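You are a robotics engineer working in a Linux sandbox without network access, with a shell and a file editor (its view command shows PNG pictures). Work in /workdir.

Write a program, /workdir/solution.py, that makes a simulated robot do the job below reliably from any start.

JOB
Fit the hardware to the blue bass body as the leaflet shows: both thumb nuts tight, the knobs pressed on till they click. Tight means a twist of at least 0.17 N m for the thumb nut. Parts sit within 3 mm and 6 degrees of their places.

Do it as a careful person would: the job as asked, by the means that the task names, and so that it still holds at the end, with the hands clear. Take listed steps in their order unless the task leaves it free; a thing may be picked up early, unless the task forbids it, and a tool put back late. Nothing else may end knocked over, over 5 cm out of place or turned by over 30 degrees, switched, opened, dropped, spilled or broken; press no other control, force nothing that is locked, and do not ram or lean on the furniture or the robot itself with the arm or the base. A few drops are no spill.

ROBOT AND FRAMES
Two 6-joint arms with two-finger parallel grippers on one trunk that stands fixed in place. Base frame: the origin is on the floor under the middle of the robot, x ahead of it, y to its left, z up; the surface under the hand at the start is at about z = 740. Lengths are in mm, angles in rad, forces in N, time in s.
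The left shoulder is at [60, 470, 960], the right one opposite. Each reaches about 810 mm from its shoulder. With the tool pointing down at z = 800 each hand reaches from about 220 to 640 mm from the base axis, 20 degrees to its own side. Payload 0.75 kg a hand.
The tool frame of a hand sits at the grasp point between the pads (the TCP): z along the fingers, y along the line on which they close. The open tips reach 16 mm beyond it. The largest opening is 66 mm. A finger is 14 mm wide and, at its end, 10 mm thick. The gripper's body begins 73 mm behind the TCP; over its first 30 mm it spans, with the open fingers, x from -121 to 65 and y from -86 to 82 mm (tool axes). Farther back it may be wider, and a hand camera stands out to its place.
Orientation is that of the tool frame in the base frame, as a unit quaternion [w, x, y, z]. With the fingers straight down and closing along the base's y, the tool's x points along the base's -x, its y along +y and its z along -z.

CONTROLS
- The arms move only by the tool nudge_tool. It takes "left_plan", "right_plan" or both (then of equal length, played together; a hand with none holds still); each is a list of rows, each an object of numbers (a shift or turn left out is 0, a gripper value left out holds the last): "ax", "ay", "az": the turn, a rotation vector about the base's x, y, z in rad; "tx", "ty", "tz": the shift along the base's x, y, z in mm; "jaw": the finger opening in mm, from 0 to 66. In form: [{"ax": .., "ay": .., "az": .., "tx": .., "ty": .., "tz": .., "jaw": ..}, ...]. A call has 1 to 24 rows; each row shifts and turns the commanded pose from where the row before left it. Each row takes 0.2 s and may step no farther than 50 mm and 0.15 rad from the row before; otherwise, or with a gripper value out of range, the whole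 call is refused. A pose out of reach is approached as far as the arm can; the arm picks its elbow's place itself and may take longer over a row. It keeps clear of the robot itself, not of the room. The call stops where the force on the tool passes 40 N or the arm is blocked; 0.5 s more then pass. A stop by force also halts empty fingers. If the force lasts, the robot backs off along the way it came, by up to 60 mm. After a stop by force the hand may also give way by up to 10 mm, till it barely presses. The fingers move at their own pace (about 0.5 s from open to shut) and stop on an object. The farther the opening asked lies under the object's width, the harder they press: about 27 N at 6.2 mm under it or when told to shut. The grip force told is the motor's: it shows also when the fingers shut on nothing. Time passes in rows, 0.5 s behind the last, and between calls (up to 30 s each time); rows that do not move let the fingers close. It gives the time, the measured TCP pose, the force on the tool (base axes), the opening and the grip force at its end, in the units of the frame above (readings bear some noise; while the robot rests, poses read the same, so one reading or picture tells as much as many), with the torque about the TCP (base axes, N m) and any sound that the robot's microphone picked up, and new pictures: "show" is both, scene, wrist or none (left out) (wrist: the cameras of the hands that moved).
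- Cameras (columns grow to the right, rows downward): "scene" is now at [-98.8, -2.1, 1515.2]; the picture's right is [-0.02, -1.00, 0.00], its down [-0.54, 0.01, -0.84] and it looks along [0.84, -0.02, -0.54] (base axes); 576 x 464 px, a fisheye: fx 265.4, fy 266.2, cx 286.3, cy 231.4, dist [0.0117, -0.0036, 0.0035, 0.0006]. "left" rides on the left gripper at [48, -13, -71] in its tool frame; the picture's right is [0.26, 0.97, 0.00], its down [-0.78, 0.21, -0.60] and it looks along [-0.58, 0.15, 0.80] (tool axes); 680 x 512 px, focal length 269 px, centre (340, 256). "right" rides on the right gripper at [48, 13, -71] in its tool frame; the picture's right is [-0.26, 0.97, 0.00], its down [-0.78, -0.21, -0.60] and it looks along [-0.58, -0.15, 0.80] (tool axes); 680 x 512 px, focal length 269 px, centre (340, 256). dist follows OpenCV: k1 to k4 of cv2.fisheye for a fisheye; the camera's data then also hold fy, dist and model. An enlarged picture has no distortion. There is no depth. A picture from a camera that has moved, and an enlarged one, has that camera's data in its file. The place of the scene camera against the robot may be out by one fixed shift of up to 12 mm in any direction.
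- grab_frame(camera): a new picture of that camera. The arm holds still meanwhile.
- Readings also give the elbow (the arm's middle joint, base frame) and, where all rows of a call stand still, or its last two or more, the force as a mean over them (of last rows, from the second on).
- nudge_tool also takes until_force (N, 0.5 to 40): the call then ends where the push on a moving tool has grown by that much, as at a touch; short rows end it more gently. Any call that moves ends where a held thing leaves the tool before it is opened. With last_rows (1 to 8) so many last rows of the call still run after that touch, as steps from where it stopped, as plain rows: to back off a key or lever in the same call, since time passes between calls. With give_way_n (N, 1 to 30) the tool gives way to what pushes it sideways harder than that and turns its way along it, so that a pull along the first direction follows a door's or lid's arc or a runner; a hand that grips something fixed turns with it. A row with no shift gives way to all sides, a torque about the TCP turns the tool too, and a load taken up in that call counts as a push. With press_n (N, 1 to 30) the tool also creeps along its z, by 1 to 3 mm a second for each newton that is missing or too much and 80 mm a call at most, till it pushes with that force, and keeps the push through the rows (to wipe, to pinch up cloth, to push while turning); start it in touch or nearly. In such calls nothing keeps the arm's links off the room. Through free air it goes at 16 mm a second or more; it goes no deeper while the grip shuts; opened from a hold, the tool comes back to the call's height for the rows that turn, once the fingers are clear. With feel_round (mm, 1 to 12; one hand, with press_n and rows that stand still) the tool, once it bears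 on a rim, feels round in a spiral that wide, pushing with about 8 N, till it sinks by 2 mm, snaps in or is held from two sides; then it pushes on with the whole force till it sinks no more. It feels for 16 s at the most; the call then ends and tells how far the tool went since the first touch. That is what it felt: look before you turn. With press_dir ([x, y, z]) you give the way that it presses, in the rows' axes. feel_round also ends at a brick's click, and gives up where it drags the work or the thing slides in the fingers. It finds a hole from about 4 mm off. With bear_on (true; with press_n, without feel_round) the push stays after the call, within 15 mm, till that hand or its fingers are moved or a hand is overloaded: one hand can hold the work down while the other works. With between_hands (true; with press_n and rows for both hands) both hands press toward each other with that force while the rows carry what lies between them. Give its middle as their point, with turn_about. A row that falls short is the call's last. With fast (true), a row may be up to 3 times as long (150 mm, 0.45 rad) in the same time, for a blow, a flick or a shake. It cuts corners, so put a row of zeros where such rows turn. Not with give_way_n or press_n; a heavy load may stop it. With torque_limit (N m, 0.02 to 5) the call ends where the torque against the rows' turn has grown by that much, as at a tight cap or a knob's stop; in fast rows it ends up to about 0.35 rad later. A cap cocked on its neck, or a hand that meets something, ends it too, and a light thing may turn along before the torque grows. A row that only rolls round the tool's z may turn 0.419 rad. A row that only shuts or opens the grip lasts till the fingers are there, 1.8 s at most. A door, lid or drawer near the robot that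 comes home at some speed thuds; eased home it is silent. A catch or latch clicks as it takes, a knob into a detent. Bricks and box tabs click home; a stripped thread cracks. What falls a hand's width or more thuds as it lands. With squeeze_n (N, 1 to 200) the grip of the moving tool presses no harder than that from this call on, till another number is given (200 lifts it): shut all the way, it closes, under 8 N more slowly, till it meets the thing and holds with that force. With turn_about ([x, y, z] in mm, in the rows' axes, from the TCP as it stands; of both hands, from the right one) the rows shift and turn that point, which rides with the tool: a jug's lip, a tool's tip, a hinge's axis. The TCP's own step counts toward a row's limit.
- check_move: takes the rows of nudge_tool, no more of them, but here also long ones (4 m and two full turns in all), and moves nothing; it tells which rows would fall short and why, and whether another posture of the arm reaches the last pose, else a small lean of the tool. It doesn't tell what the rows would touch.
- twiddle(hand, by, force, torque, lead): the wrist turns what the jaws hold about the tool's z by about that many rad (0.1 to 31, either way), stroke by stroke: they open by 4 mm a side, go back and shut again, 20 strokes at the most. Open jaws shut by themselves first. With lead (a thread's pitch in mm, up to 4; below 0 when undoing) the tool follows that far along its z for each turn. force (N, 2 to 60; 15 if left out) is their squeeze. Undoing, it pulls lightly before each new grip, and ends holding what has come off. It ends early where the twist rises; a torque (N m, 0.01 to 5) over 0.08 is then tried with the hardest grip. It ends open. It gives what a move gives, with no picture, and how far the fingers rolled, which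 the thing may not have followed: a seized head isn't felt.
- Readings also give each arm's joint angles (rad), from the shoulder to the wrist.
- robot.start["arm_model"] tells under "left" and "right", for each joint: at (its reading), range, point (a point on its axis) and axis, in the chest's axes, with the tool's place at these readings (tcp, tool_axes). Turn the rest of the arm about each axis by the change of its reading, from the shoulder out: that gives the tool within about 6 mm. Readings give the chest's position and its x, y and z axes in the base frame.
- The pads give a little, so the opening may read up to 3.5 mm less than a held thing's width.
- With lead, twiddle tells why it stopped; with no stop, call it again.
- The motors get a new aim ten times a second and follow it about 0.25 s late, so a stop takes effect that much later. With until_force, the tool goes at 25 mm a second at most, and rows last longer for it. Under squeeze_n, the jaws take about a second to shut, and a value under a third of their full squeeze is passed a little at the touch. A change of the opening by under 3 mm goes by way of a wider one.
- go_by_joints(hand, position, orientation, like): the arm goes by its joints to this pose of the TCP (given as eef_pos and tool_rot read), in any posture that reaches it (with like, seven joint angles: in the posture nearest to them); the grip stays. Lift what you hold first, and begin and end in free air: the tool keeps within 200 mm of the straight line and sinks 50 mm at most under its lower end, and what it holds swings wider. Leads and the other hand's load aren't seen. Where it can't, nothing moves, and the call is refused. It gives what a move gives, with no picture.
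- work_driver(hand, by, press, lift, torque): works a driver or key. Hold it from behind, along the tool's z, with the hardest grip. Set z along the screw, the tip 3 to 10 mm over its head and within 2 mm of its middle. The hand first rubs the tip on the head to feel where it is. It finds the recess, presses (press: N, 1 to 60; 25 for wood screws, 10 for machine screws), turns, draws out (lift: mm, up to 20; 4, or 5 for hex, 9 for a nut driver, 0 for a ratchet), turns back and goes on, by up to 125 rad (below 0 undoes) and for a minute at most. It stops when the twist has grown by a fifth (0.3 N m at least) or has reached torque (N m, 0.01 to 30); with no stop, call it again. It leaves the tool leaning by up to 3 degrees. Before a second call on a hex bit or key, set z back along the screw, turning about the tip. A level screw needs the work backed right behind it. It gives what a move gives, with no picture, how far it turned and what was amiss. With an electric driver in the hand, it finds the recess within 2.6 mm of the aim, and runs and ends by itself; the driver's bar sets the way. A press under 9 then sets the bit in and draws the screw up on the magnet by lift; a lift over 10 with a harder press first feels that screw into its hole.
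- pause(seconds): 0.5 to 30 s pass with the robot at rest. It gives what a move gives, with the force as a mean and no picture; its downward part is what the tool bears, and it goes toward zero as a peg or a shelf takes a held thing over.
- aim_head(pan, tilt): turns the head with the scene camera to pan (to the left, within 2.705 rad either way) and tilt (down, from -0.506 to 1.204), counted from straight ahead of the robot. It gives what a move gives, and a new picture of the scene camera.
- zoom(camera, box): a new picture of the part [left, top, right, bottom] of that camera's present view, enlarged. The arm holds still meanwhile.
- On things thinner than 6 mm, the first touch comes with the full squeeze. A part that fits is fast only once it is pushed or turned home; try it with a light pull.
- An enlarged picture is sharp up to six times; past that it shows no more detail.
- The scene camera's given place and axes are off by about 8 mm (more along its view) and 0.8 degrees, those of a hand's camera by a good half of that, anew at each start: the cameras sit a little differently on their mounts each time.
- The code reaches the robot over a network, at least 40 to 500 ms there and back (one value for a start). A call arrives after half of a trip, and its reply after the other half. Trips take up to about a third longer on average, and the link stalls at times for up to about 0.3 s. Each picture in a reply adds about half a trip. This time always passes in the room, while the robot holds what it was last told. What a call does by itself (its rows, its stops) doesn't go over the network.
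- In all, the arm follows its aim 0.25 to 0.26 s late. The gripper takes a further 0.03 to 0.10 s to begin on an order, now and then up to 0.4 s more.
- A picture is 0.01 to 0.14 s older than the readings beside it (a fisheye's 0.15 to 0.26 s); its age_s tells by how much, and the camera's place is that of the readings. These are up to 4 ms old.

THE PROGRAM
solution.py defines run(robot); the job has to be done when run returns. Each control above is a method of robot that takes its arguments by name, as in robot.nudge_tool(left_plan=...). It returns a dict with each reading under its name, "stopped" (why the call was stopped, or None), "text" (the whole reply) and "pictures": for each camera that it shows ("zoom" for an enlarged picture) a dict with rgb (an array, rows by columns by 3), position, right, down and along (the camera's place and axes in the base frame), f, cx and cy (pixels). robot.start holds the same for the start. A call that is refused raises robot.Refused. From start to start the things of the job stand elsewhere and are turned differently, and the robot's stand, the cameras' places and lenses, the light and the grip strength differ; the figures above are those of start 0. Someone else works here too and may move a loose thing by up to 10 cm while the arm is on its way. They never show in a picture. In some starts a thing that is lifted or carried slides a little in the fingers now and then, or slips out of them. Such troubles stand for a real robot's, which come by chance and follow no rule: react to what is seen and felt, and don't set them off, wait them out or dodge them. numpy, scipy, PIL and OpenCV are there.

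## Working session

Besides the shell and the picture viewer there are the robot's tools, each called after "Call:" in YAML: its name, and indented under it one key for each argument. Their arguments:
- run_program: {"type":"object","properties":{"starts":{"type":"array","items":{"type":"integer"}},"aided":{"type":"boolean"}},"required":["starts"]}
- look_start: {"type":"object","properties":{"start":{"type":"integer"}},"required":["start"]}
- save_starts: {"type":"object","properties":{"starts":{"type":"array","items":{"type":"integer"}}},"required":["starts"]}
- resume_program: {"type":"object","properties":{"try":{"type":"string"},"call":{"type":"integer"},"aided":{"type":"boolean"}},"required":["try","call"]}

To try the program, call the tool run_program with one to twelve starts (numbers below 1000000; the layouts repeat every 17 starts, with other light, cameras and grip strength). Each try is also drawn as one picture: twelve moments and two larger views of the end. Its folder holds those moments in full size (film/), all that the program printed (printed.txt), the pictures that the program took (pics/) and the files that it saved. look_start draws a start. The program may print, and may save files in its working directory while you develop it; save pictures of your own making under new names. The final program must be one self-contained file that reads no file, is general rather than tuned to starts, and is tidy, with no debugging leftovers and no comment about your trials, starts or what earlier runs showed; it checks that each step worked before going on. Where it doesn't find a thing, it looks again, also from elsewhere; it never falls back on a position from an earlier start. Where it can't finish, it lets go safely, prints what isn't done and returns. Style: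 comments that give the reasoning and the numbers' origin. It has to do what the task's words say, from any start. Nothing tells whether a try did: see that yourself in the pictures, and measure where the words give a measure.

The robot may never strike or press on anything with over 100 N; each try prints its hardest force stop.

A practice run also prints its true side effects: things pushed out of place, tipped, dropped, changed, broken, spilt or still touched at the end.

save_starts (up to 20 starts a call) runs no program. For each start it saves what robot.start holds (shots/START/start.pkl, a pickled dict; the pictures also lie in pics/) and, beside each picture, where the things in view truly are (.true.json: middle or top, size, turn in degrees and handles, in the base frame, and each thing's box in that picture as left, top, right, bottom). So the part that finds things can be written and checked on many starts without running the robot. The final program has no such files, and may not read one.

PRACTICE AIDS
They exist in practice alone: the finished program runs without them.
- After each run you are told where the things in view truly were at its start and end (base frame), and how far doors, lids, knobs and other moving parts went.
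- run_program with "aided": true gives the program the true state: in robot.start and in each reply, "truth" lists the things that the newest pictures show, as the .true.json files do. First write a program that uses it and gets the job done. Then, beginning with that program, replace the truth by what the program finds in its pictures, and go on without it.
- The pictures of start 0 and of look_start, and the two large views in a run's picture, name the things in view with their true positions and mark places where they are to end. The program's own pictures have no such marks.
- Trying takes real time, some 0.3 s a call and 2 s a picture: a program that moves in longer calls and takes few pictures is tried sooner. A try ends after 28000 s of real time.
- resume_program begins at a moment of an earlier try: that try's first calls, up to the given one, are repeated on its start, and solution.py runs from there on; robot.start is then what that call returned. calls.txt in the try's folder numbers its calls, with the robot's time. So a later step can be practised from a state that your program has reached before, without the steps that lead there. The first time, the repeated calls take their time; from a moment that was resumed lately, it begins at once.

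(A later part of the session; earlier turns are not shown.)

View /workdir/pics/m.png

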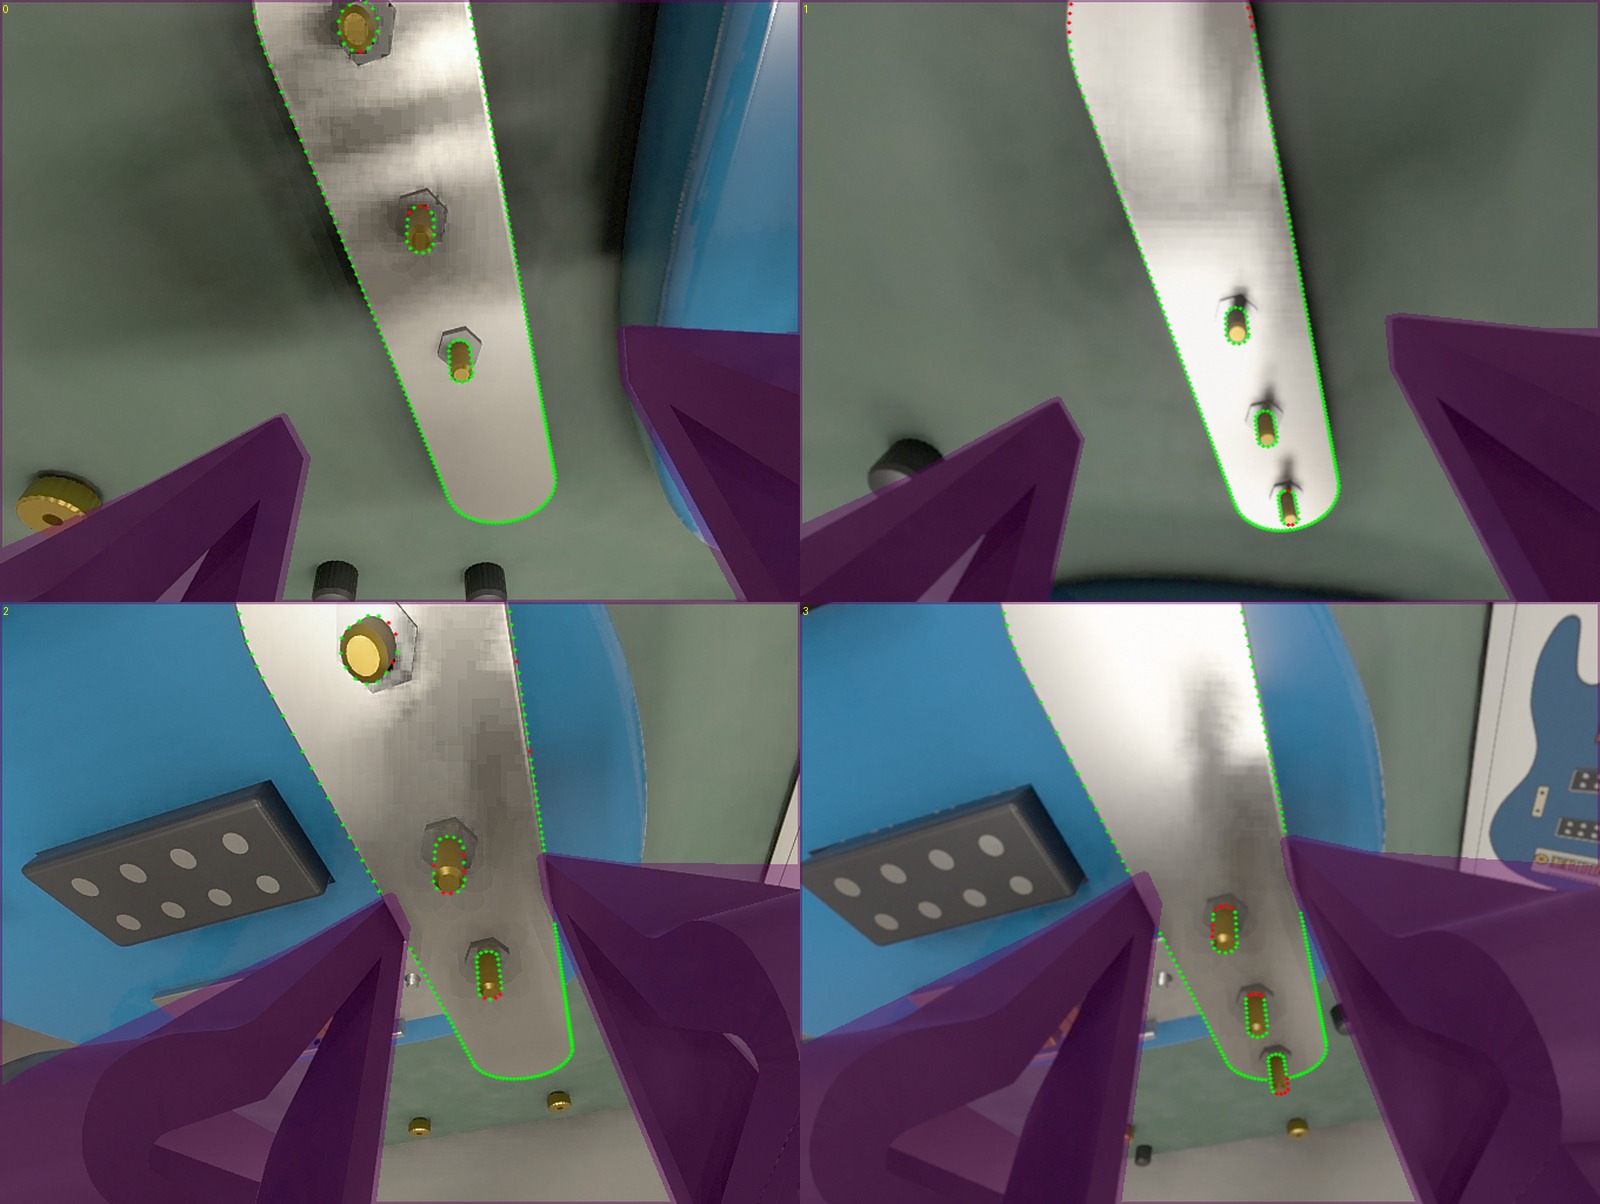

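```bash
cd /workdir && wc -l src/* && cat src/10_geometry* src/20_edges*
```

```text
   93 src/10_geometry.py
  292 src/20_edges.py
  138 src/30_things.py
  180 src/40_arm.py
   65 src/50_calibration.py
  192 src/55_bench.py
  113 src/60_rig.py
  177 src/70_plan.py
  235 src/80_job.py
  167 src/85_fit.py
 1652 total
import functools
import itertools

import cv2
import numpy as np
from scipy import ndimage


# ---------------------------------------------------------------------------
# Rigid motions. A pose is a 4x4 matrix, a twist is (shift, rotation vector).
# ---------------------------------------------------------------------------

def rotation(vector):
    return cv2.Rodrigues(np.asarray(vector, float))[0]


def rotation_vector(matrix):
    return cv2.Rodrigues(np.ascontiguousarray(matrix, float))[0].ravel()


def pose(position=(0, 0, 0), axes=np.eye(3)):
    T = np.eye(4)
    T[:3, :3] = axes
    T[:3, 3] = position
    return T


def flat_pose(x=0.0, y=0.0, z=0.0, yaw=0.0):
    return pose((x, y, z), rotation((0, 0, yaw)))


def from_twist(twist):
    return pose(twist[:3], rotation(twist[3:]))


def to_twist(T):
    return np.r_[T[:3, 3], rotation_vector(T[:3, :3])]


def inverse(T):
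    return pose(-T[:3, :3].T @ T[:3, 3], T[:3, :3].T)


def apply(T, points):
    return np.asarray(points, float) @ T[:3, :3].T + T[:3, 3]


def raised(T, height):
    return flat_pose(z=height) @ T


def adjoint(T):
    """Takes a small twist from the frame of T to the frame that T is given in."""
    R = T[:3, :3]
    return np.block([[R, np.cross(T[:3, 3], R.T).T], [np.zeros((3, 3)), R]])


def yaw_of(T):
    return np.arctan2(T[1, 0], T[0, 0])


def tilt_of(T):
    """Angle in degrees between the z axis of T and the vertical."""
    return np.degrees(np.arccos(np.clip(T[2, 2], -1, 1)))


def wrap(angle, period=2 * np.pi):
    return (angle + period / 2) % period - period / 2


def unit(v):
    return v / (np.linalg.norm(v, axis=-1, keepdims=True) + 1e-12)


def spread(mm, degrees):
    """Covariance of a twist from standard deviations of its shift and its turn."""
    return np.diag(np.r_[np.broadcast_to(mm, 3), np.radians(np.broadcast_to(degrees, 3))] ** 2.0)


def quaternion_axes(quaternion):
    w, *v = unit(np.asarray(quaternion, float))
    return rotation(unit(np.array(v)) * 2 * np.arctan2(np.linalg.norm(v), w))


def tool_axes(yaw, tilt=0.0):
    """Fingers down, the hand's camera behind them as seen along `yaw`; a positive tilt
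    swings the fingertips ahead about the closing line, which stays level."""
    return rotation((0, 0, yaw)) @ rotation((0, -tilt, 0)) @ np.diag([-1.0, 1, -1])


def corners(xs, ys, zs):
    return np.array([(x, y, z) for x in xs for y in ys for z in zs], float)


# ---------------------------------------------------------------------------
# Pictures, and fitting the edges of a known shape to them
# ---------------------------------------------------------------------------

# Signed edge detectors: weights on the steps of log red, green and blue from the
# outside of an outline to its inside. ANY takes a step of whatever colour.
ANY = (0.0, 0.0, 0.0)
DARKER = (-0.58, -0.58, -0.58)
LIGHTER = (0.58, 0.58, 0.58)
WARMER = (0.7, 0.0, -0.7)


def picture_pose(picture):
    axes = np.stack([picture["right"], picture["down"], picture["along"]], 1)
    u, _, vt = np.linalg.svd(axes)
    return pose(picture["position"], u @ vt)


class View:
    """An undistorted picture, the pose of its camera and the pixels that are not hidden."""

    def __init__(self, picture, camera):
        self.rgb = np.ascontiguousarray(picture["rgb"])
        self.f = float(picture["f"])
        self.centre = np.array([picture["cx"], picture["cy"]], float)
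        self.camera = camera
        self.smooth = cv2.GaussianBlur(self.rgb.astype(np.float32), (0, 0), 0.7)
        self.open = np.zeros(self.rgb.shape[:2], np.uint8)
        self.open[2:-2, 2:-2] = 1

    def project(self, points):
        """Pixel coordinates (whole numbers at the pixels' middles) and depths."""
        local = apply(inverse(self.camera), points)
        depth = local[..., 2]
        return self.centre - 0.5 + self.f * local[..., :2] / np.maximum(depth, 1)[..., None], depth

    def on_level(self, pixels, z):
        """Where the rays through these pixels meet the level z."""
        plane = (np.asarray(pixels, float) - self.centre + 0.5) / self.f
        rays = np.concatenate([plane, np.ones_like(plane[..., :1])], -1) @ self.camera[:3, :3].T
        eye = self.camera[:3, 3]
        return eye + rays * ((z - eye[2]) / np.minimum(rays[..., 2], -1e-3))[..., None]

    def cover(self, image, points, margin=0):
        """Clears in `image` what the convex hull of the points covers."""
        pixels, depth = self.project(points)
        if (depth > 1).sum() >= 3:
            hull = cv2.convexHull(np.clip(pixels[depth > 1], -2e4, 2e4).round().astype(np.int32))
            cv2.fillConvexPoly(image, hull, 0)
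            if margin >= 1:
                cv2.polylines(image, [hull], True, 0, int(2 * margin))

    def hide(self, points, margin=0):
        self.cover(self.open, points, margin)

    def shows(self, points):
        pixels, depth = self.project(points)
        return (depth > 1) & (sample(self.open, pixels, cv2.INTER_NEAREST) > 0)


def sample(image, pixels, how=cv2.INTER_LINEAR):
    """Values of the image at pixels of any array shape; zero outside."""
    flat = np.clip(pixels, -1e4, 1e4).astype(np.float32).reshape(-1, 2)
    if not len(flat):
        return np.zeros(pixels.shape[:-1] + image.shape[2:], image.dtype)
    grid = np.pad(flat, ((0, -len(flat) % 256), (0, 0))).reshape(-1, 256, 2)
    values = cv2.remap(image, grid, None, how).reshape((-1,) + image.shape[2:])
    return values[:len(flat)].reshape(pixels.shape[:-1] + image.shape[2:])


def segment(a, b, inward, detector=ANY, step=1.5):
    """Edge samples along a straight line: rows of point, direction, inward, detector."""
    a, b = np.array(a, float), np.array(b, float)
    count = max(2, round(np.linalg.norm(b - a) / step))
    points = a + (np.arange(count)[:, None] + 0.5) / count * (b - a)
    return np.c_[points, np.tile(np.r_[unit(b - a), inward, detector], (count, 1))]


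def rectangle(x, y, z, length, width, detector=ANY, step=1.5):
    """Edge samples round a level rectangle, its very corners left out."""
    a, b, rows = length / 2, width / 2, []
    for s in (-1, 1):
        rows.append(segment((x + s * a, y - b + 0.5, z), (x + s * a, y + b - 0.5, z), (-s, 0, 0), detector, step))
        rows.append(segment((x - a + 0.5, y + s * b, z), (x + a - 0.5, y + s * b, z), (0, -s, 0), detector, step))
    return np.vstack(rows)


def ring(x, y, z, radius, count=24):
    angle = np.arange(count) * 2 * np.pi / count
    return np.c_[x + radius * np.cos(angle), y + radius * np.sin(angle), np.full(count, float(z))]


def circle(x, y, z, radius, detector=ANY, count=16):
    points = ring(x, y, z, radius, count)
    inward = unit([x, y, z] - points)
    return np.c_[points, np.cross(inward, (0, 0, 1)), inward, np.tile(detector, (count, 1))]


def moved(T, rows):
    """Edge samples taken from the frame of T to the frame that T is given in."""
    R = T[:3, :3].T
    return np.c_[apply(T, rows[:, :3]), rows[:, 3:6] @ R, rows[:, 6:9] @ R, rows[:, 9:]]


def turned(profile, x=0.0, y=0.0, count=48):
    """Vertices of a convex solid of revolution from (radius, z) pairs."""
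    return np.vstack([ring(x, y, z, radius, count) for radius, z in profile])


def block(xs, ys, zs, rounding=0.0):
    """Vertices of a box whose edges are rounded."""
    if not rounding:
        return corners(xs, ys, zs)
    inner = corners(*[(low + rounding, high - rounding) for low, high in (xs, ys, zs)])
    ball = unit(corners((0, 0.4, 1), (0, 0.4, 1), (0, 0.4, 1))[1:])
    return np.vstack([c + rounding * ball * np.sign(c - inner.mean(0)) for c in inner])


class Shape:
    """Convex pieces, which give the outline from any side, and marks on faces that look up.
    Screens are pieces that only hide; what lies under the floor is sunk out of sight."""

    def __init__(self, pieces=(), marks=(), step=1.5, screens=(), floor=-np.inf):
        self.pieces = list(pieces)
        self.marks = np.vstack(marks) if len(marks) else np.zeros((0, 12))
        self.step = step
        self.screens = list(screens)
        self.floor = floor
        self.points = np.vstack(self.pieces + [self.marks[:, :3]])

    def edges(self, view, T):
        """The edge samples that the view can show with the shape at T."""
        eye = apply(inverse(T), view.camera[:3, 3])
        pixels = [view.project(apply(T, piece))[0].astype(np.float32) for piece in self.pieces + self.screens]
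        orders = [cv2.convexHull(p, returnPoints=False).ravel() for p in pixels]
        hulls = [p[order] for p, order in zip(pixels, orders)]
        rows = [self.marks[self.marks[:, 2] < eye[2]] if self.pieces else self.marks]
        for k, piece in enumerate(self.pieces + self.screens):
            # Only a piece that stands above a mark can hide it.
            marks = rows[0]
            covered = within(hulls[k], view.project(apply(T, marks[:, :3]))[0], 2)
            rows[0] = marks[~(covered & (marks[:, 2] < piece[:, 2].max() - 1))]
        for k, piece in enumerate(self.pieces):
            outline = self.outline(piece[orders[k]], piece.mean(0), eye)
            for other, hull in zip(self.pieces + self.screens, hulls):
                if other is not piece:
                    covered = within(hull, view.project(apply(T, outline[:, :3]))[0], 2)
                    outline = outline[~(covered & (outline[:, 2] < other[:, 2].max() + 2))]
            rows.append(outline)
        rows = np.vstack(rows)
        return rows[view.shows(apply(T, rows[:, :3])) & (rows[:, 2] > self.floor)]

    def outline(self, loop, middle, eye):
        sides = np.roll(loop, -1, 0) - loop
        sight = unit(loop - eye)
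        lengths = np.linalg.norm(np.cross(sides, sight), axis=1) + 1e-9
        ends = np.cumsum(lengths)
        along = np.arange(self.step / 2, ends[-1], self.step)
        k = np.searchsorted(ends, along)
        points = loop[k] + sides[k] * (1 - (ends[k] - along) / lengths[k])[:, None]
        inward = unit(np.cross(sides[k], sight[k]))
        inward *= np.sign(((middle - points) * inward).sum(1))[:, None]
        return np.c_[points, unit(sides[k]), inward, np.zeros_like(points)]


def within(hull, pixels, margin):
    """Which pixels lie in a convex polygon or within the margin of it."""
    sides = unit(np.roll(hull, -1, 0) - hull)
    outward = np.c_[sides[:, 1], -sides[:, 0]]
    outward *= np.sign(((hull - hull.mean(0)) * outward).sum())
    return (pixels @ outward.T - (hull * outward).sum(1) < margin).all(1)


class Profiles:
    """Colour profiles across the expected edges, and how each edge moves with the pose."""

    def __init__(self, views, shape, T, cov):
        parts = [self.lay_out(view, shape.edges(view, T), T) for view in views]
        self.rows, self.pixels, self.normals, self.J = (np.concatenate(column) for column in zip(*parts))
        self.view_of = np.concatenate([np.full(len(part[0]), k) for k, part in enumerate(parts)])
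        self.count = len(self.rows)
        if not self.count:
            return
        self.sigma = np.sqrt(np.einsum("ij,jk,ik->i", self.J, cov, self.J))
        self.reach = int(np.clip(3.2 * np.percentile(self.sigma, 90) + 4, 6, 220))
        offsets = np.arange(-self.reach, self.reach + 1.0)
        colours, shown = [], []
        for view, (_, pixels, normals, _) in zip(views, parts):
            line = pixels[:, None] + offsets[:, None] * normals[:, None]
            aside = 1.2 * normals[:, None, ::-1] * (1, -1)
            colours.append(sum(sample(view.smooth, line + k * aside) for k in (-1, 0, 1)) / 3)
            shown.append(sample(view.open, line, cv2.INTER_NEAREST))
        self.colours = np.concatenate(colours)
        # Steps of the logarithm count alike in light and shade; the 12 grey levels
        # keep the grain of the darkest parts from counting as edges.
        steps = np.gradient(np.log(self.colours + 12), axis=1)
        detector = self.rows[:, 9:]
        signed = np.einsum("isc,ic->is", steps, detector)
        strength = np.where(detector.any(1)[:, None], np.maximum(signed, 0), np.linalg.norm(steps, axis=2))
        self.strength = strength * ndimage.minimum_filter1d(np.concatenate(shown), 3, axis=1)

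    @staticmethod
    def lay_out(view, rows, T):
        points = rows[:, :3]

        def shift(direction):
            return (view.project(apply(T, points + 0.01 * direction))[0] - pixels) / 0.01

        pixels = view.project(apply(T, points))[0]
        normals = unit(shift(rows[:, 3:6]))[:, ::-1] * (1, -1)
        normals *= np.where((shift(rows[:, 6:9]) * normals).sum(1) < 0, -1, 1)[:, None]
        by_shift = np.stack([(shift(axis) * normals).sum(1) for axis in np.eye(3)], 1)
        return rows, pixels, normals, np.c_[by_shift, np.cross(points, by_shift)]

    def search(self, cov, rng):
        """The twist within the covariance that lays most samples on edges: a swarm of
        guesses, thinned and drawn tighter as the edges are sharpened."""
        response = (self.strength / (self.strength + 0.08)).astype(np.float32)
        root = np.linalg.cholesky(cov)
        pick = np.arange(0, self.count, max(1, self.count // 160))
        response, moves = response[pick], (self.J[pick] @ root).astype(np.float32)
        swarm = 1.3 * rng.standard_normal((3000, 6)).astype(np.float32)
        scale = 0.3
        while True:
            blur = scale * np.median(self.sigma)
            widened = ndimage.maximum_filter1d(response, 2 * int(blur / 2) + 1, axis=1)
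            widened = np.pad(ndimage.gaussian_filter1d(widened, max(0.5, blur / 2), axis=1), ((0, 0), (1, 1)))
            index = np.clip(np.rint(swarm @ moves.T) + self.reach + 1, 0, 2 * self.reach + 2).astype(np.intp)
            score = widened[np.arange(len(pick)), index].mean(1) - 0.002 * (swarm ** 2).sum(1)
            swarm = swarm[np.argsort(-score)[:50]]
            if blur < 0.6:
                return root @ swarm[0]
            swarm = np.repeat(swarm, 24, 0) + scale * rng.standard_normal((1200, 6)).astype(np.float32)
            scale *= 0.65

    def nearest_edges(self, window):
        """Offset in pixels to the best edge near each sample, and whether there is one."""
        offsets = np.arange(-self.reach, self.reach + 1.0)
        strength, rows = self.strength, np.arange(self.count)
        peaks = strength * (strength >= ndimage.maximum_filter1d(strength, 3, axis=1))
        worth = peaks / (peaks + 0.15) * np.exp(-0.5 * (offsets / window) ** 2)
        k = worth[:, 3:-3].argmax(1) + 3
        # The logarithm draws an edge toward its dark side, so its place is taken from the
        # plain colours: it lies where they have gone half of their way.
        local = self.colours[rows[:, None], k[:, None] + np.arange(-3, 4)]
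        steps = np.diff(local, axis=1)
        way = unit(local[:, 5] - local[:, 1])
        weight = np.maximum(np.einsum("isc,ic->is", steps, way), 0) ** 2 + 1e-9
        found = offsets[k] + weight @ (np.arange(6) - 2.5) / weight.sum(1)
        return found, peaks[rows, k] > 0.035


class Fit:
    """Pose of a shape that best explains the edges in some views, given a guess and its
    covariance (a twist in the shape's frame). `support` is the share of the visible edge
    samples that found an edge; `information` and `pull` are the normal equations."""

    PIXEL_NOISE = 0.8  # generous, as the errors along one edge are not independent

    def __init__(self, views, shape, guess, cov):
        self.T, self.cov, self.support, self.count = guess, cov, 0.0, 0
        rng = np.random.default_rng(0)
        for share in (1.0, 0.06):
            profiles = Profiles(views, shape, self.T, share * cov)
            if profiles.count < 12:
                return
            if np.median(profiles.sigma) > 1.0:
                self.T = self.T @ from_twist(profiles.search(share * cov, rng))
        prior = np.linalg.inv(cov)
        for window in (2.5, 1.8, 1.4, 1.2):
            profiles = Profiles(views, shape, self.T, 0 * cov)
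            if profiles.count < 12:
                return
            offsets, found = profiles.nearest_edges(window)
            J, step = profiles.J, np.zeros(6)
            astray = to_twist(inverse(guess) @ self.T)
            for _ in range(4):
                misfit = offsets - J @ step
                weight = found / (1 + (misfit / (0.5 * window)) ** 2) ** 2 / self.PIXEL_NOISE ** 2
                self.information = (J.T * weight) @ J
                step = np.linalg.solve(self.information + prior, J.T @ (weight * offsets) - prior @ astray)
            self.T = self.T @ from_twist(step)
        misfit = offsets - J @ step
        self.pull = J.T @ (weight * misfit)
        self.cov = np.linalg.inv(self.information + prior)
        self.profiles, self.misfit = profiles, misfit
        self.matched = found & (abs(misfit) < 1.3)
        self.support, self.count = self.matched.mean(), int(self.matched.sum())
        astray += step
        self.surprise = np.sqrt(astray @ prior @ astray)
```

```bash
cd /workdir && cat src/30_things* src/40_arm*
```

```text
# ---------------------------------------------------------------------------
# What the hand, the body and the parts look like (mm, measured in enlarged pictures)
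# ---------------------------------------------------------------------------

TIP = 16.0  # the fingertips reach this far beyond the TCP


def finger_edges(width):
    """The three straight edges that outline each fingertip in the hand's own camera."""
    lines = [((-0.6, 0.0, TIP), (7.4, 0.04, TIP), (0, 1, -1)),
             ((8.34, 2.7, TIP - 1), (11.44, 9.16, TIP - 16), (0, -1, 0)),
             ((-1.98, 0.08, TIP - 1), (-17.78, 4.53, TIP - 45), (0, 1, 0))]
    rows = np.vstack([segment(a, b, inward, DARKER, step) for (a, b, inward), step in zip(lines, (0.7, 1.0, 2.5))])
    rows[:, 1] += width / 2
    return Shape(marks=[rows, rows * np.r_[np.tile((1, -1, 1), 3), 1, 1, 1]])


def finger_pieces(width):
    """Convex pieces that cover the fingers as the hand's camera sees them."""
    tip = [(-1.6, -0.2, TIP), (8.4, -0.2, TIP), (8.2, 2, TIP), (-1.6, 2, TIP)]
    blade = tip + [(13.5, 2.4, -10), (13.5, 13, -10), (-11, 13, -10), (-29, 7.4, -60), (-29, 34, -60), (13, 7.4, -60)]
    knuckle = [(13, 3, -10), (13.5, 13, -10), (23, 6, -45), (23, 31, -44), (23, 8, -58), (22, 40, -53),
               (-29, 8, -58), (-29, 34, -58)]
    return [(np.array(piece, float) + (0, width / 2, 0)) * (1, side, 1) for piece in (blade, knuckle) for side in (1, -1)]


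def lattice(xs, ys, zs, step=11.0):
    """Points that cover the faces of a box."""
    points = corners(*[np.linspace(a, b, int(np.ceil((b - a) / step)) + 1) for a, b in (xs, ys, zs)])
    return points[((points == points.min(0)) | (points == points.max(0))).any(1)]


# The hand in the tool's frame: the fingers' rail, the two cameras, the arm of the big one, the wrist.
HAND = np.vstack([lattice((-33, 33), (-86, 86), (-102, -73)), lattice((38, 66), (-27, 27), (-92, -62)),
                  lattice((-121, -58), (-28, 28), (-145, -90)), lattice((-70, -20), (-14, 14), (-130, -98)),
                  lattice((-32, 28), (-30, 30), (-200, -98), 20)])
PAD = np.array([3.5, 0, TIP])  # the middle of the fingertips, which are 10 mm wide there


def finger_points(width):
    """Points over both fingers, which widen from the tip to the knuckle."""
    tip, knuckle = corners((-1.5, 3.5, 8.5), (0, 5, 10), [TIP]), corners((-29, -4, 22), (7, 20, 34), [-60])
    finger = np.vstack([tip + (knuckle - tip) * share for share in (0, 0.07, 0.15, 0.25, 0.4, 0.6, 0.8, 1)])
    return np.vstack([(finger + (0, width / 2, 0)) * (1, side, 1) for side in (1, -1)])


# The body's frame: the origin is on its face, amid the pocket of the rear pickup; x points
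# across the strings to the controls, y toward the neck. Pockets: x, y, size in x, size in y.
POCKETS = {"rear": (0, 0, 90.5, 39.6), "front": (0, 90, 90.5, 39.6),
           "controls": (100, 8, 25.55, 95.4), "battery": (100, -69.6, 27.85, 50.85)}
BODY_HEIGHT = 42.0


def pocket_edges(names):
    return Shape(marks=[rectangle(x, y, 0, a, b, WARMER, 2.5) for x, y, a, b in map(POCKETS.get, names)])


BODY_OUTLINE = np.array([
    (0, -140), (50, -140), (100, -131), (135, -105), (155, -70), (162, -30), (158, 5), (140, 50), (118, 92),
    (111, 122), (118, 165), (127, 208), (122, 240), (108, 252), (94, 240), (82, 206), (65, 194), (48, 202),
    (36, 214), (30, 230), (-32, 237), (-55, 234), (-73, 244), (-83, 268), (-86, 305), (-94, 327), (-106, 332),
    (-120, 320), (-131, 280), (-131, 222), (-114, 165), (-107, 130), (-114, 92), (-140, 42), (-156, 5),
    (-160, -25), (-152, -65), (-128, -103), (-90, -127), (-50, -137)]) @ np.eye(2, 3)
NECK_POCKET = (0, 192, 64, 80)
PEGS = [(-55, -76), (55, -76), (-82, 27), (-82, 63)]  # studs and pins, up to 12.4 high



class Kind:
    """A sort of part. Its frame has the origin in its underside and x along its length.

    box: from x, to x, from y, to y, height. turns: how many turns about z leave it as it
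    looks (0 for a round part). colour: brass, dark or light. The fingers close along the
    axis `across` round the point `hold`, whose z is the height of their tips. It meets
    the rim or the pins of its seat `entry` above it, and the hand takes it `depth` further."""

    def __init__(self, name, shape, box, turns, colour, across, hold, entry, depth):
        self.name, self.shape, self.turns, self.colour = name, shape, turns, colour
        self.low, self.high = np.array([box[0], box[2], 0.0]), np.array([box[1], box[3], box[4]], float)
        self.middle, self.size = (self.low + self.high) / 2, self.high - self.low
        self.points = lattice(*zip(self.low, self.high))
        self.across, self.hold, self.width = across, np.array(hold, float), self.size[across]
        self.entry, self.depth = entry, depth


BRIDGE = Kind("bridge", Shape(
    [block((-68, 68), (-31.6, 24.4), (0, 4), 0.5), block((-39, 39), (-31.6, -27.6), (3, 15), 0.7)],
    [circle(x, 0, 4, 3.8, count=28) for x in (-55, 55)]
    + [segment((-38, y, 7), (38, y, 7), (0, 1, 0), step=4) for y in (-14.5, -11.7, 11.7, 14.5)]),
    (-68, 68, -31.6, 24.4, 15), 1, "light", 1, (0, -3.6, 1.2), 10.7, 10.7)
NUT = Kind("thumb nut", Shape([turned([(11.8, 4.4), (11.8, 14), (11.05, 15)])],
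                              [circle(0, 0, 15, 3.3, DARKER, 20), circle(0, 0, 15, 11.05, count=48)], 2.5),
           (-12, 12, -12, 12, 15), 0, "brass", 1, (0, 0, 5.5), 6.7, 2.0)
SADDLE = Kind("saddle", Shape([block((-11, 11), (-7.5, 7.5), (0, 15), 1)],
                              [segment((-9, y, 15), (9, y, 15), (0, -y, 0), DARKER, 1) for y in (-1, 1)], 1.0),
              (-11, 11, -7.5, 7.5, 15), 2, "brass", 0, (0, 0, 6.5), 3.0, 3.0)
PICKUP = Kind("pickup", Shape([block((-44.5, 44.5), (-19, 19), (0, 25), 3)],
                              [circle(x, y, 25, 3.67, LIGHTER, 12) for x in (-28.5, -9.5, 9.5, 28.5) for y in (-8, 8)], 2.0),
              (-44.5, 44.5, -19, 19, 25), 2, "dark", 1, (0, 0, 14.0), 12.3, 12.3)
REST = Kind("thumb rest", Shape([block((-30, 30), (-8, 8), (0, 15), 0.4)], [circle(x, 0, 15, 3, DARKER) for x in (-18, 18)]),
            (-30, 30, -8, 8, 15), 2, "light", 1, (0, 0, 4.0), 12.4, 12.4)
BATTERY = Kind("battery", Shape(  # its marks are the white end and the strokes of the lettering "9V"
    [block((-24, 21), (-13, 13), (0, 17), 1.2)],
    [segment((a, -y, 17), (b, y, 17), (inward, 0, 0), LIGHTER, 1)
     for a, b, y, inward in ((7.45, 7.45, 11, 1), (-3.95, -6.0, 7, 1), (0, 1.85, 7, -1), (-10.3, -10.3, 4, -1))]),
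    (-24, 24, -13, 13, 17), 1, "light", 1, (-1.5, 0, 10.0), 19.2, 7.5)
PLATE = Kind("control plate", Shape(
    [np.vstack([turned([(19.8, 13.5), (19.8, 16)], x) for x in (-35, 95)])]
    + [turned([(3, 18.5), (3, 30.2), (2.2, 31)], x, count=16) for x in (-35, 0, 35)]),
    (-55, 115, -19.8, 19.8, 31), 1, "light", 1, (17, 0, 9.5), 13.5, 7.5)
KNOB = Kind("knob", Shape([turned([(9.85, 0), (9.85, 15), (8.45, 17.3), (5.5, 18.5), (0, 19)])], step=0.8),
            (-9.85, 9.85, -9.85, 9.85, 19), 0, "dark", 1, (0, 0, 4.5), 12.0, 12.0)


class Seat:
    """Where a part belongs, in the frame of the part it sits on (`base`) or of the body.
    `part` is the pose, in the body's frame, at which the part was found once it was fitted."""

    def __init__(self, kind, x, y, z, degrees=0.0, base=None):
        self.kind, self.base, self.part = kind, base, None
        self.place, self.turn = flat_pose(x, y, z, np.radians(degrees)), np.eye(4)

    def pose(self):
        return (np.eye(4) if self.base is None else self.base.part) @ self.place @ self.turn

    def release(self):
        """Where the hand lets go of the part."""
        return raised(self.pose(), self.kind.entry - self.kind.depth)


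def leaflet():
    """The seats in the order of the leaflet's steps 2 to 9."""
    bridge, plate = Seat(BRIDGE, 0, -76, 0), Seat(PLATE, 100, 8, -13.5, -90)
    return [bridge, Seat(NUT, -55, -76, 4), Seat(NUT, 55, -76, 4),
            *[Seat(SADDLE, x, 0, 4, 90, bridge) for x in (-28.5, -9.5, 9.5, 28.5)],
            Seat(PICKUP, 0, 0, -12.3), Seat(PICKUP, 0, 90, -12.3), Seat(REST, -82, 45, 0, 90),
            Seat(BATTERY, 100, -69.6, -19.2, -90), plate, *[Seat(KNOB, x, 0, 19, 0, plate) for x in (-35, 0, 35)]]

# ---------------------------------------------------------------------------
# One arm: kinematics, calibration and motion
# ---------------------------------------------------------------------------

JOINTS = [0, 1, 3, 4, 5, 6]  # the readings list seven joints, of which the third is fixed


class Arm:
    """Joint angles are always those of the readings. The arm truly stands at these plus
    `offsets`, and its camera sits at `mount` in the tool's frame; both are calibrated."""

    SCATTER = np.array([0.6, 2.0, 1.2, 0.6, 0.6, 0.6]) / 1000

    def __init__(self, side, start):
        self.side = side
        model = start["arm_model"][side]
        chest = np.array(start["chest position"], float)
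        self.rest = np.array(model["at"])[JOINTS]
        self.limits = np.array(model["range"])[JOINTS]
        self.pivots = np.array(model["point"])[JOINTS] + chest
        self.axes = unit(np.array(model["axis"])[JOINTS])
        u, _, vt = np.linalg.svd(np.array(model["tool_axes"]).T)
        self.rest_tool = pose(np.array(model["tcp"]) + chest, u @ vt)
        self.shoulder = self.pivots[1]
        self.length = np.linalg.norm(self.pivots[[2, 4]] - self.pivots[[1, 2]], axis=1).sum()
        self.wrist_in_tool = apply(inverse(self.rest_tool), self.pivots[4])
        self.offsets = np.zeros(6)
        self.read(start)
        self.given_mount = inverse(self.chain(self.q)[0]) @ picture_pose(start["pictures"][side])
        self.mount = self.given_mount
        self.rebase()

    def chain(self, q):
        """The tool's pose by the model, and each joint's axis and a point on it."""
        R, t = np.eye(3), np.zeros(3)
        axes, pivots = np.empty((6, 3)), np.empty((6, 3))
        for j in range(6):
            axes[j], pivots[j] = R @ self.axes[j], R @ self.pivots[j] + t
            R = R @ rotation(self.axes[j] * (q[j] - self.rest[j]))
            t = pivots[j] - R @ self.pivots[j]
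        return pose(t, R) @ self.rest_tool, axes, pivots

    def jacobian(self, q):
        T, axes, pivots = self.chain(q)
        return T, np.vstack([np.cross(axes, T[:3, 3] - pivots).T, axes.T])

    def tool(self, q=None):
        """Where the tool truly is."""
        return self.chain((self.q if q is None else q) + self.offsets)[0]

    def converge(self, T, q):
        """Joint angles of the plain model for the pose T, or None (Newton's method)."""
        for _ in range(40):
            now, J = self.jacobian(q)
            error = np.r_[T[:3, 3] - now[:3, 3], rotation_vector(T[:3, :3] @ now[:3, :3].T)]
            if abs(error[:3]).max() < 0.005 and abs(error[3:]).max() < 3e-5:
                return q
            step = np.linalg.lstsq(J, error, rcond=None)[0]
            q = q + step * min(1, 0.5 / abs(step).max())
            q[2] = max(q[2], 0.3)  # the elbow stays up
        return None

    def wrist(self, T):
        """From the shoulder to the wrist, with the tool at T."""
        return apply(T, self.wrist_in_tool) - self.shoulder

    def may_reach(self, T):
        return np.linalg.norm(self.wrist(T)) < 0.99 * self.length

    def joints_for(self, T, near=None, easy=True):
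        """Joint angles that truly bring the tool to T, or None if it is out of (easy) reach."""
        wrist = self.wrist(T)
        if np.linalg.norm(wrist) > (0.985 if easy else 0.997) * self.length:
            return None
        if near is None:
            rest = self.pivots[4] - self.shoulder
            swing = wrap(np.arctan2(wrist[1], wrist[0]) - np.arctan2(rest[1], rest[0]))
            near = np.array([self.rest[0] + swing * self.axes[0, 2], 0.4, 1.4, 0, 1.2, self.rest[5]])
            now, axes, _ = self.chain(near)
            across = T[:3, 1] - axes[5] * (T[:3, 1] @ axes[5])
            near[5] += np.arctan2(np.cross(now[:3, 1], across) @ axes[5], now[:3, 1] @ across)
        q = self.converge(T, near + self.offsets)
        if q is None:
            return None
        q = wrap(q - self.offsets)
        # Clear of the joints' ends, and of the straight wrist, where two joints line up. The
        # shoulder's end is what limits the reach at the bench, so less is given away there.
        margin = np.array([0.25, 0.06, 0.25, 0.25, 0.17, 0.25]) * (1 if easy else 0.25)
        inside = (q > self.limits[:, 0] + margin).all() and (q < self.limits[:, 1] - margin).all()
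        return q if inside and q[4] > 0.15 + margin[4] and abs(q[3]) < 1.6 - margin[3] else None

    def read(self, reply):
        """Takes in a reply. The joint readings are rounded to 0.001 rad (0.5 mm at the
        tool), so they are sharpened with the tool's position, which comes to 0.1 mm."""
        q = np.array(reply[self.side + "_joint angles"])[JOINTS]
        T, J = self.jacobian(q)
        axes = quaternion_axes(reply[self.side + "_tool_rot"])
        error = np.r_[reply[self.side + "_eef_pos"] - T[:3, 3], rotation_vector(axes @ T[:3, :3].T)]
        weight = np.repeat([1 / 0.05, 1 / 0.0007], 3)
        rows = np.vstack([J * weight[:, None], np.eye(6) / 0.0004])
        self.q = q + np.linalg.lstsq(rows, np.r_[error * weight, np.zeros(6)], rcond=None)[0]
        self.width = reply[self.side + "_gripper_width"]
        self.grip = reply[self.side + "_grasp_force"]

    def joints_at(self, picture):
        """The joint angles at which a picture was taken, from its camera's stated pose."""
        q = self.converge(picture_pose(picture) @ inverse(self.given_mount), self.q)
        return self.q if q is None else q

    def friction(self, q):
        """How far each joint trails its command (rad); measured in free air. The shoulder's
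        share grows with the load on it, so with the tool's distance."""
        reach = np.linalg.norm(self.chain(q)[2][4, :2] - self.shoulder[:2])
        return np.array([2.5, 3 + 0.0245 * reach, 5.5, 2.8, 2.5, 2.5]) / 1000

    def sag(self, q):
        """The twist by which the command must lead the tool to make up for the weight of the
        arm and the hand; fitted to moves in free air."""
        T, _, pivots = self.chain(q)
        reach, height = (pivots[4] - self.shoulder) * (1, 1, 0), pivots[4, 2] - self.shoulder[2]
        shift = (0.0096 - 5e-5 * height) * reach + (0, 0, 0.046 * np.linalg.norm(reach))
        lever = T[:3, :3] @ (0.0084, 0, 0.009) + 5.3e-5 * reach
        return np.r_[shift, np.cross(lever, (0, 0, 1))]

    def rebase(self):
        """At the start and after a stop, the robot's command is the one that holds the arm still."""
        self.bias = np.zeros(6)
        self.command = self.chain(self.q + self.lag(self.q))[0]

    def lag(self, q):
        """How far the command must lie ahead of each joint for it to feel no pull."""
        return np.linalg.solve(self.jacobian(q)[1], self.sag(q) + self.bias)

    def learn_lag(self, before):
        """Updates `bias`, the part of the lag that the sag leaves unexplained. A joint that
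        has just moved rests at the rim of its friction; one that hasn't, anywhere within."""
        lag = self.lag(self.q)
        commanded = self.converge(self.command, self.q + lag)
        if commanded is not None:
            lead, friction, moved = commanded - self.q, self.friction(self.q), self.q - before
            inside = np.clip(lag, lead - friction, lead + friction)
            lag = np.where(abs(moved) > 0.002, lead - np.sign(moved) * friction, inside)
            self.bias = self.jacobian(self.q)[1] @ lag - self.sag(self.q)

    def command_for(self, q, before):
        """The commanded pose that makes the joints go from `before` to q."""
        way = np.clip((q - before) / 0.001, -1, 1)
        return self.chain(q + self.lag(q) + way * self.friction(q))[0]

    def correction(self, T, point, tolerance):
        """Joint angles that bring a point of the tool nearer to where it is at T. A joint
        that is set going stops a little at random, so only those are used that gain more
        than they scatter: for the last fraction of a millimetre, those of the wrist."""
        now, axes, pivots = self.chain(self.q + self.offsets)
        J = np.vstack([np.cross(axes, apply(now, point) - pivots).T, axes.T]) / tolerance[:, None]
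        error = self.error(T, point) / tolerance
        best = (np.inf, None)
        for choice in range(64):
            used = choice >> np.arange(6) & 1
            step = np.linalg.solve((J * used).T @ (J * used) + 0.01 * np.eye(6), (J * used).T @ error)
            cost = np.sum((error - J @ step) ** 2) + np.sum((J * used * self.SCATTER) ** 2)
            best = min(best, (cost, choice, step))
        return self.q + best[2]

    def error(self, T, point):
        """What a point of the tool, and its turn, still lack of the pose T (base axes)."""
        now = self.tool()
        return np.r_[apply(T, point) - apply(now, point), rotation_vector(T[:3, :3] @ now[:3, :3].T)]

    def rows_to(self, commands, stretch=1):
        """The rows of nudge_tool that lead through these commanded poses."""
        rows = []
        for T in commands:
            change = np.r_[T[:3, 3] - self.command[:3, 3], rotation_vector(T[:3, :3] @ self.command[:3, :3].T)]
            count = int(max(np.linalg.norm(change[:3]) / 48, np.linalg.norm(change[3:]) / 0.145) / stretch) + 1
            rows += [dict(zip(("tx", "ty", "tz", "ax", "ay", "az"), map(float, change / count))) for _ in range(count)]
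            self.command = T
        return rows
```

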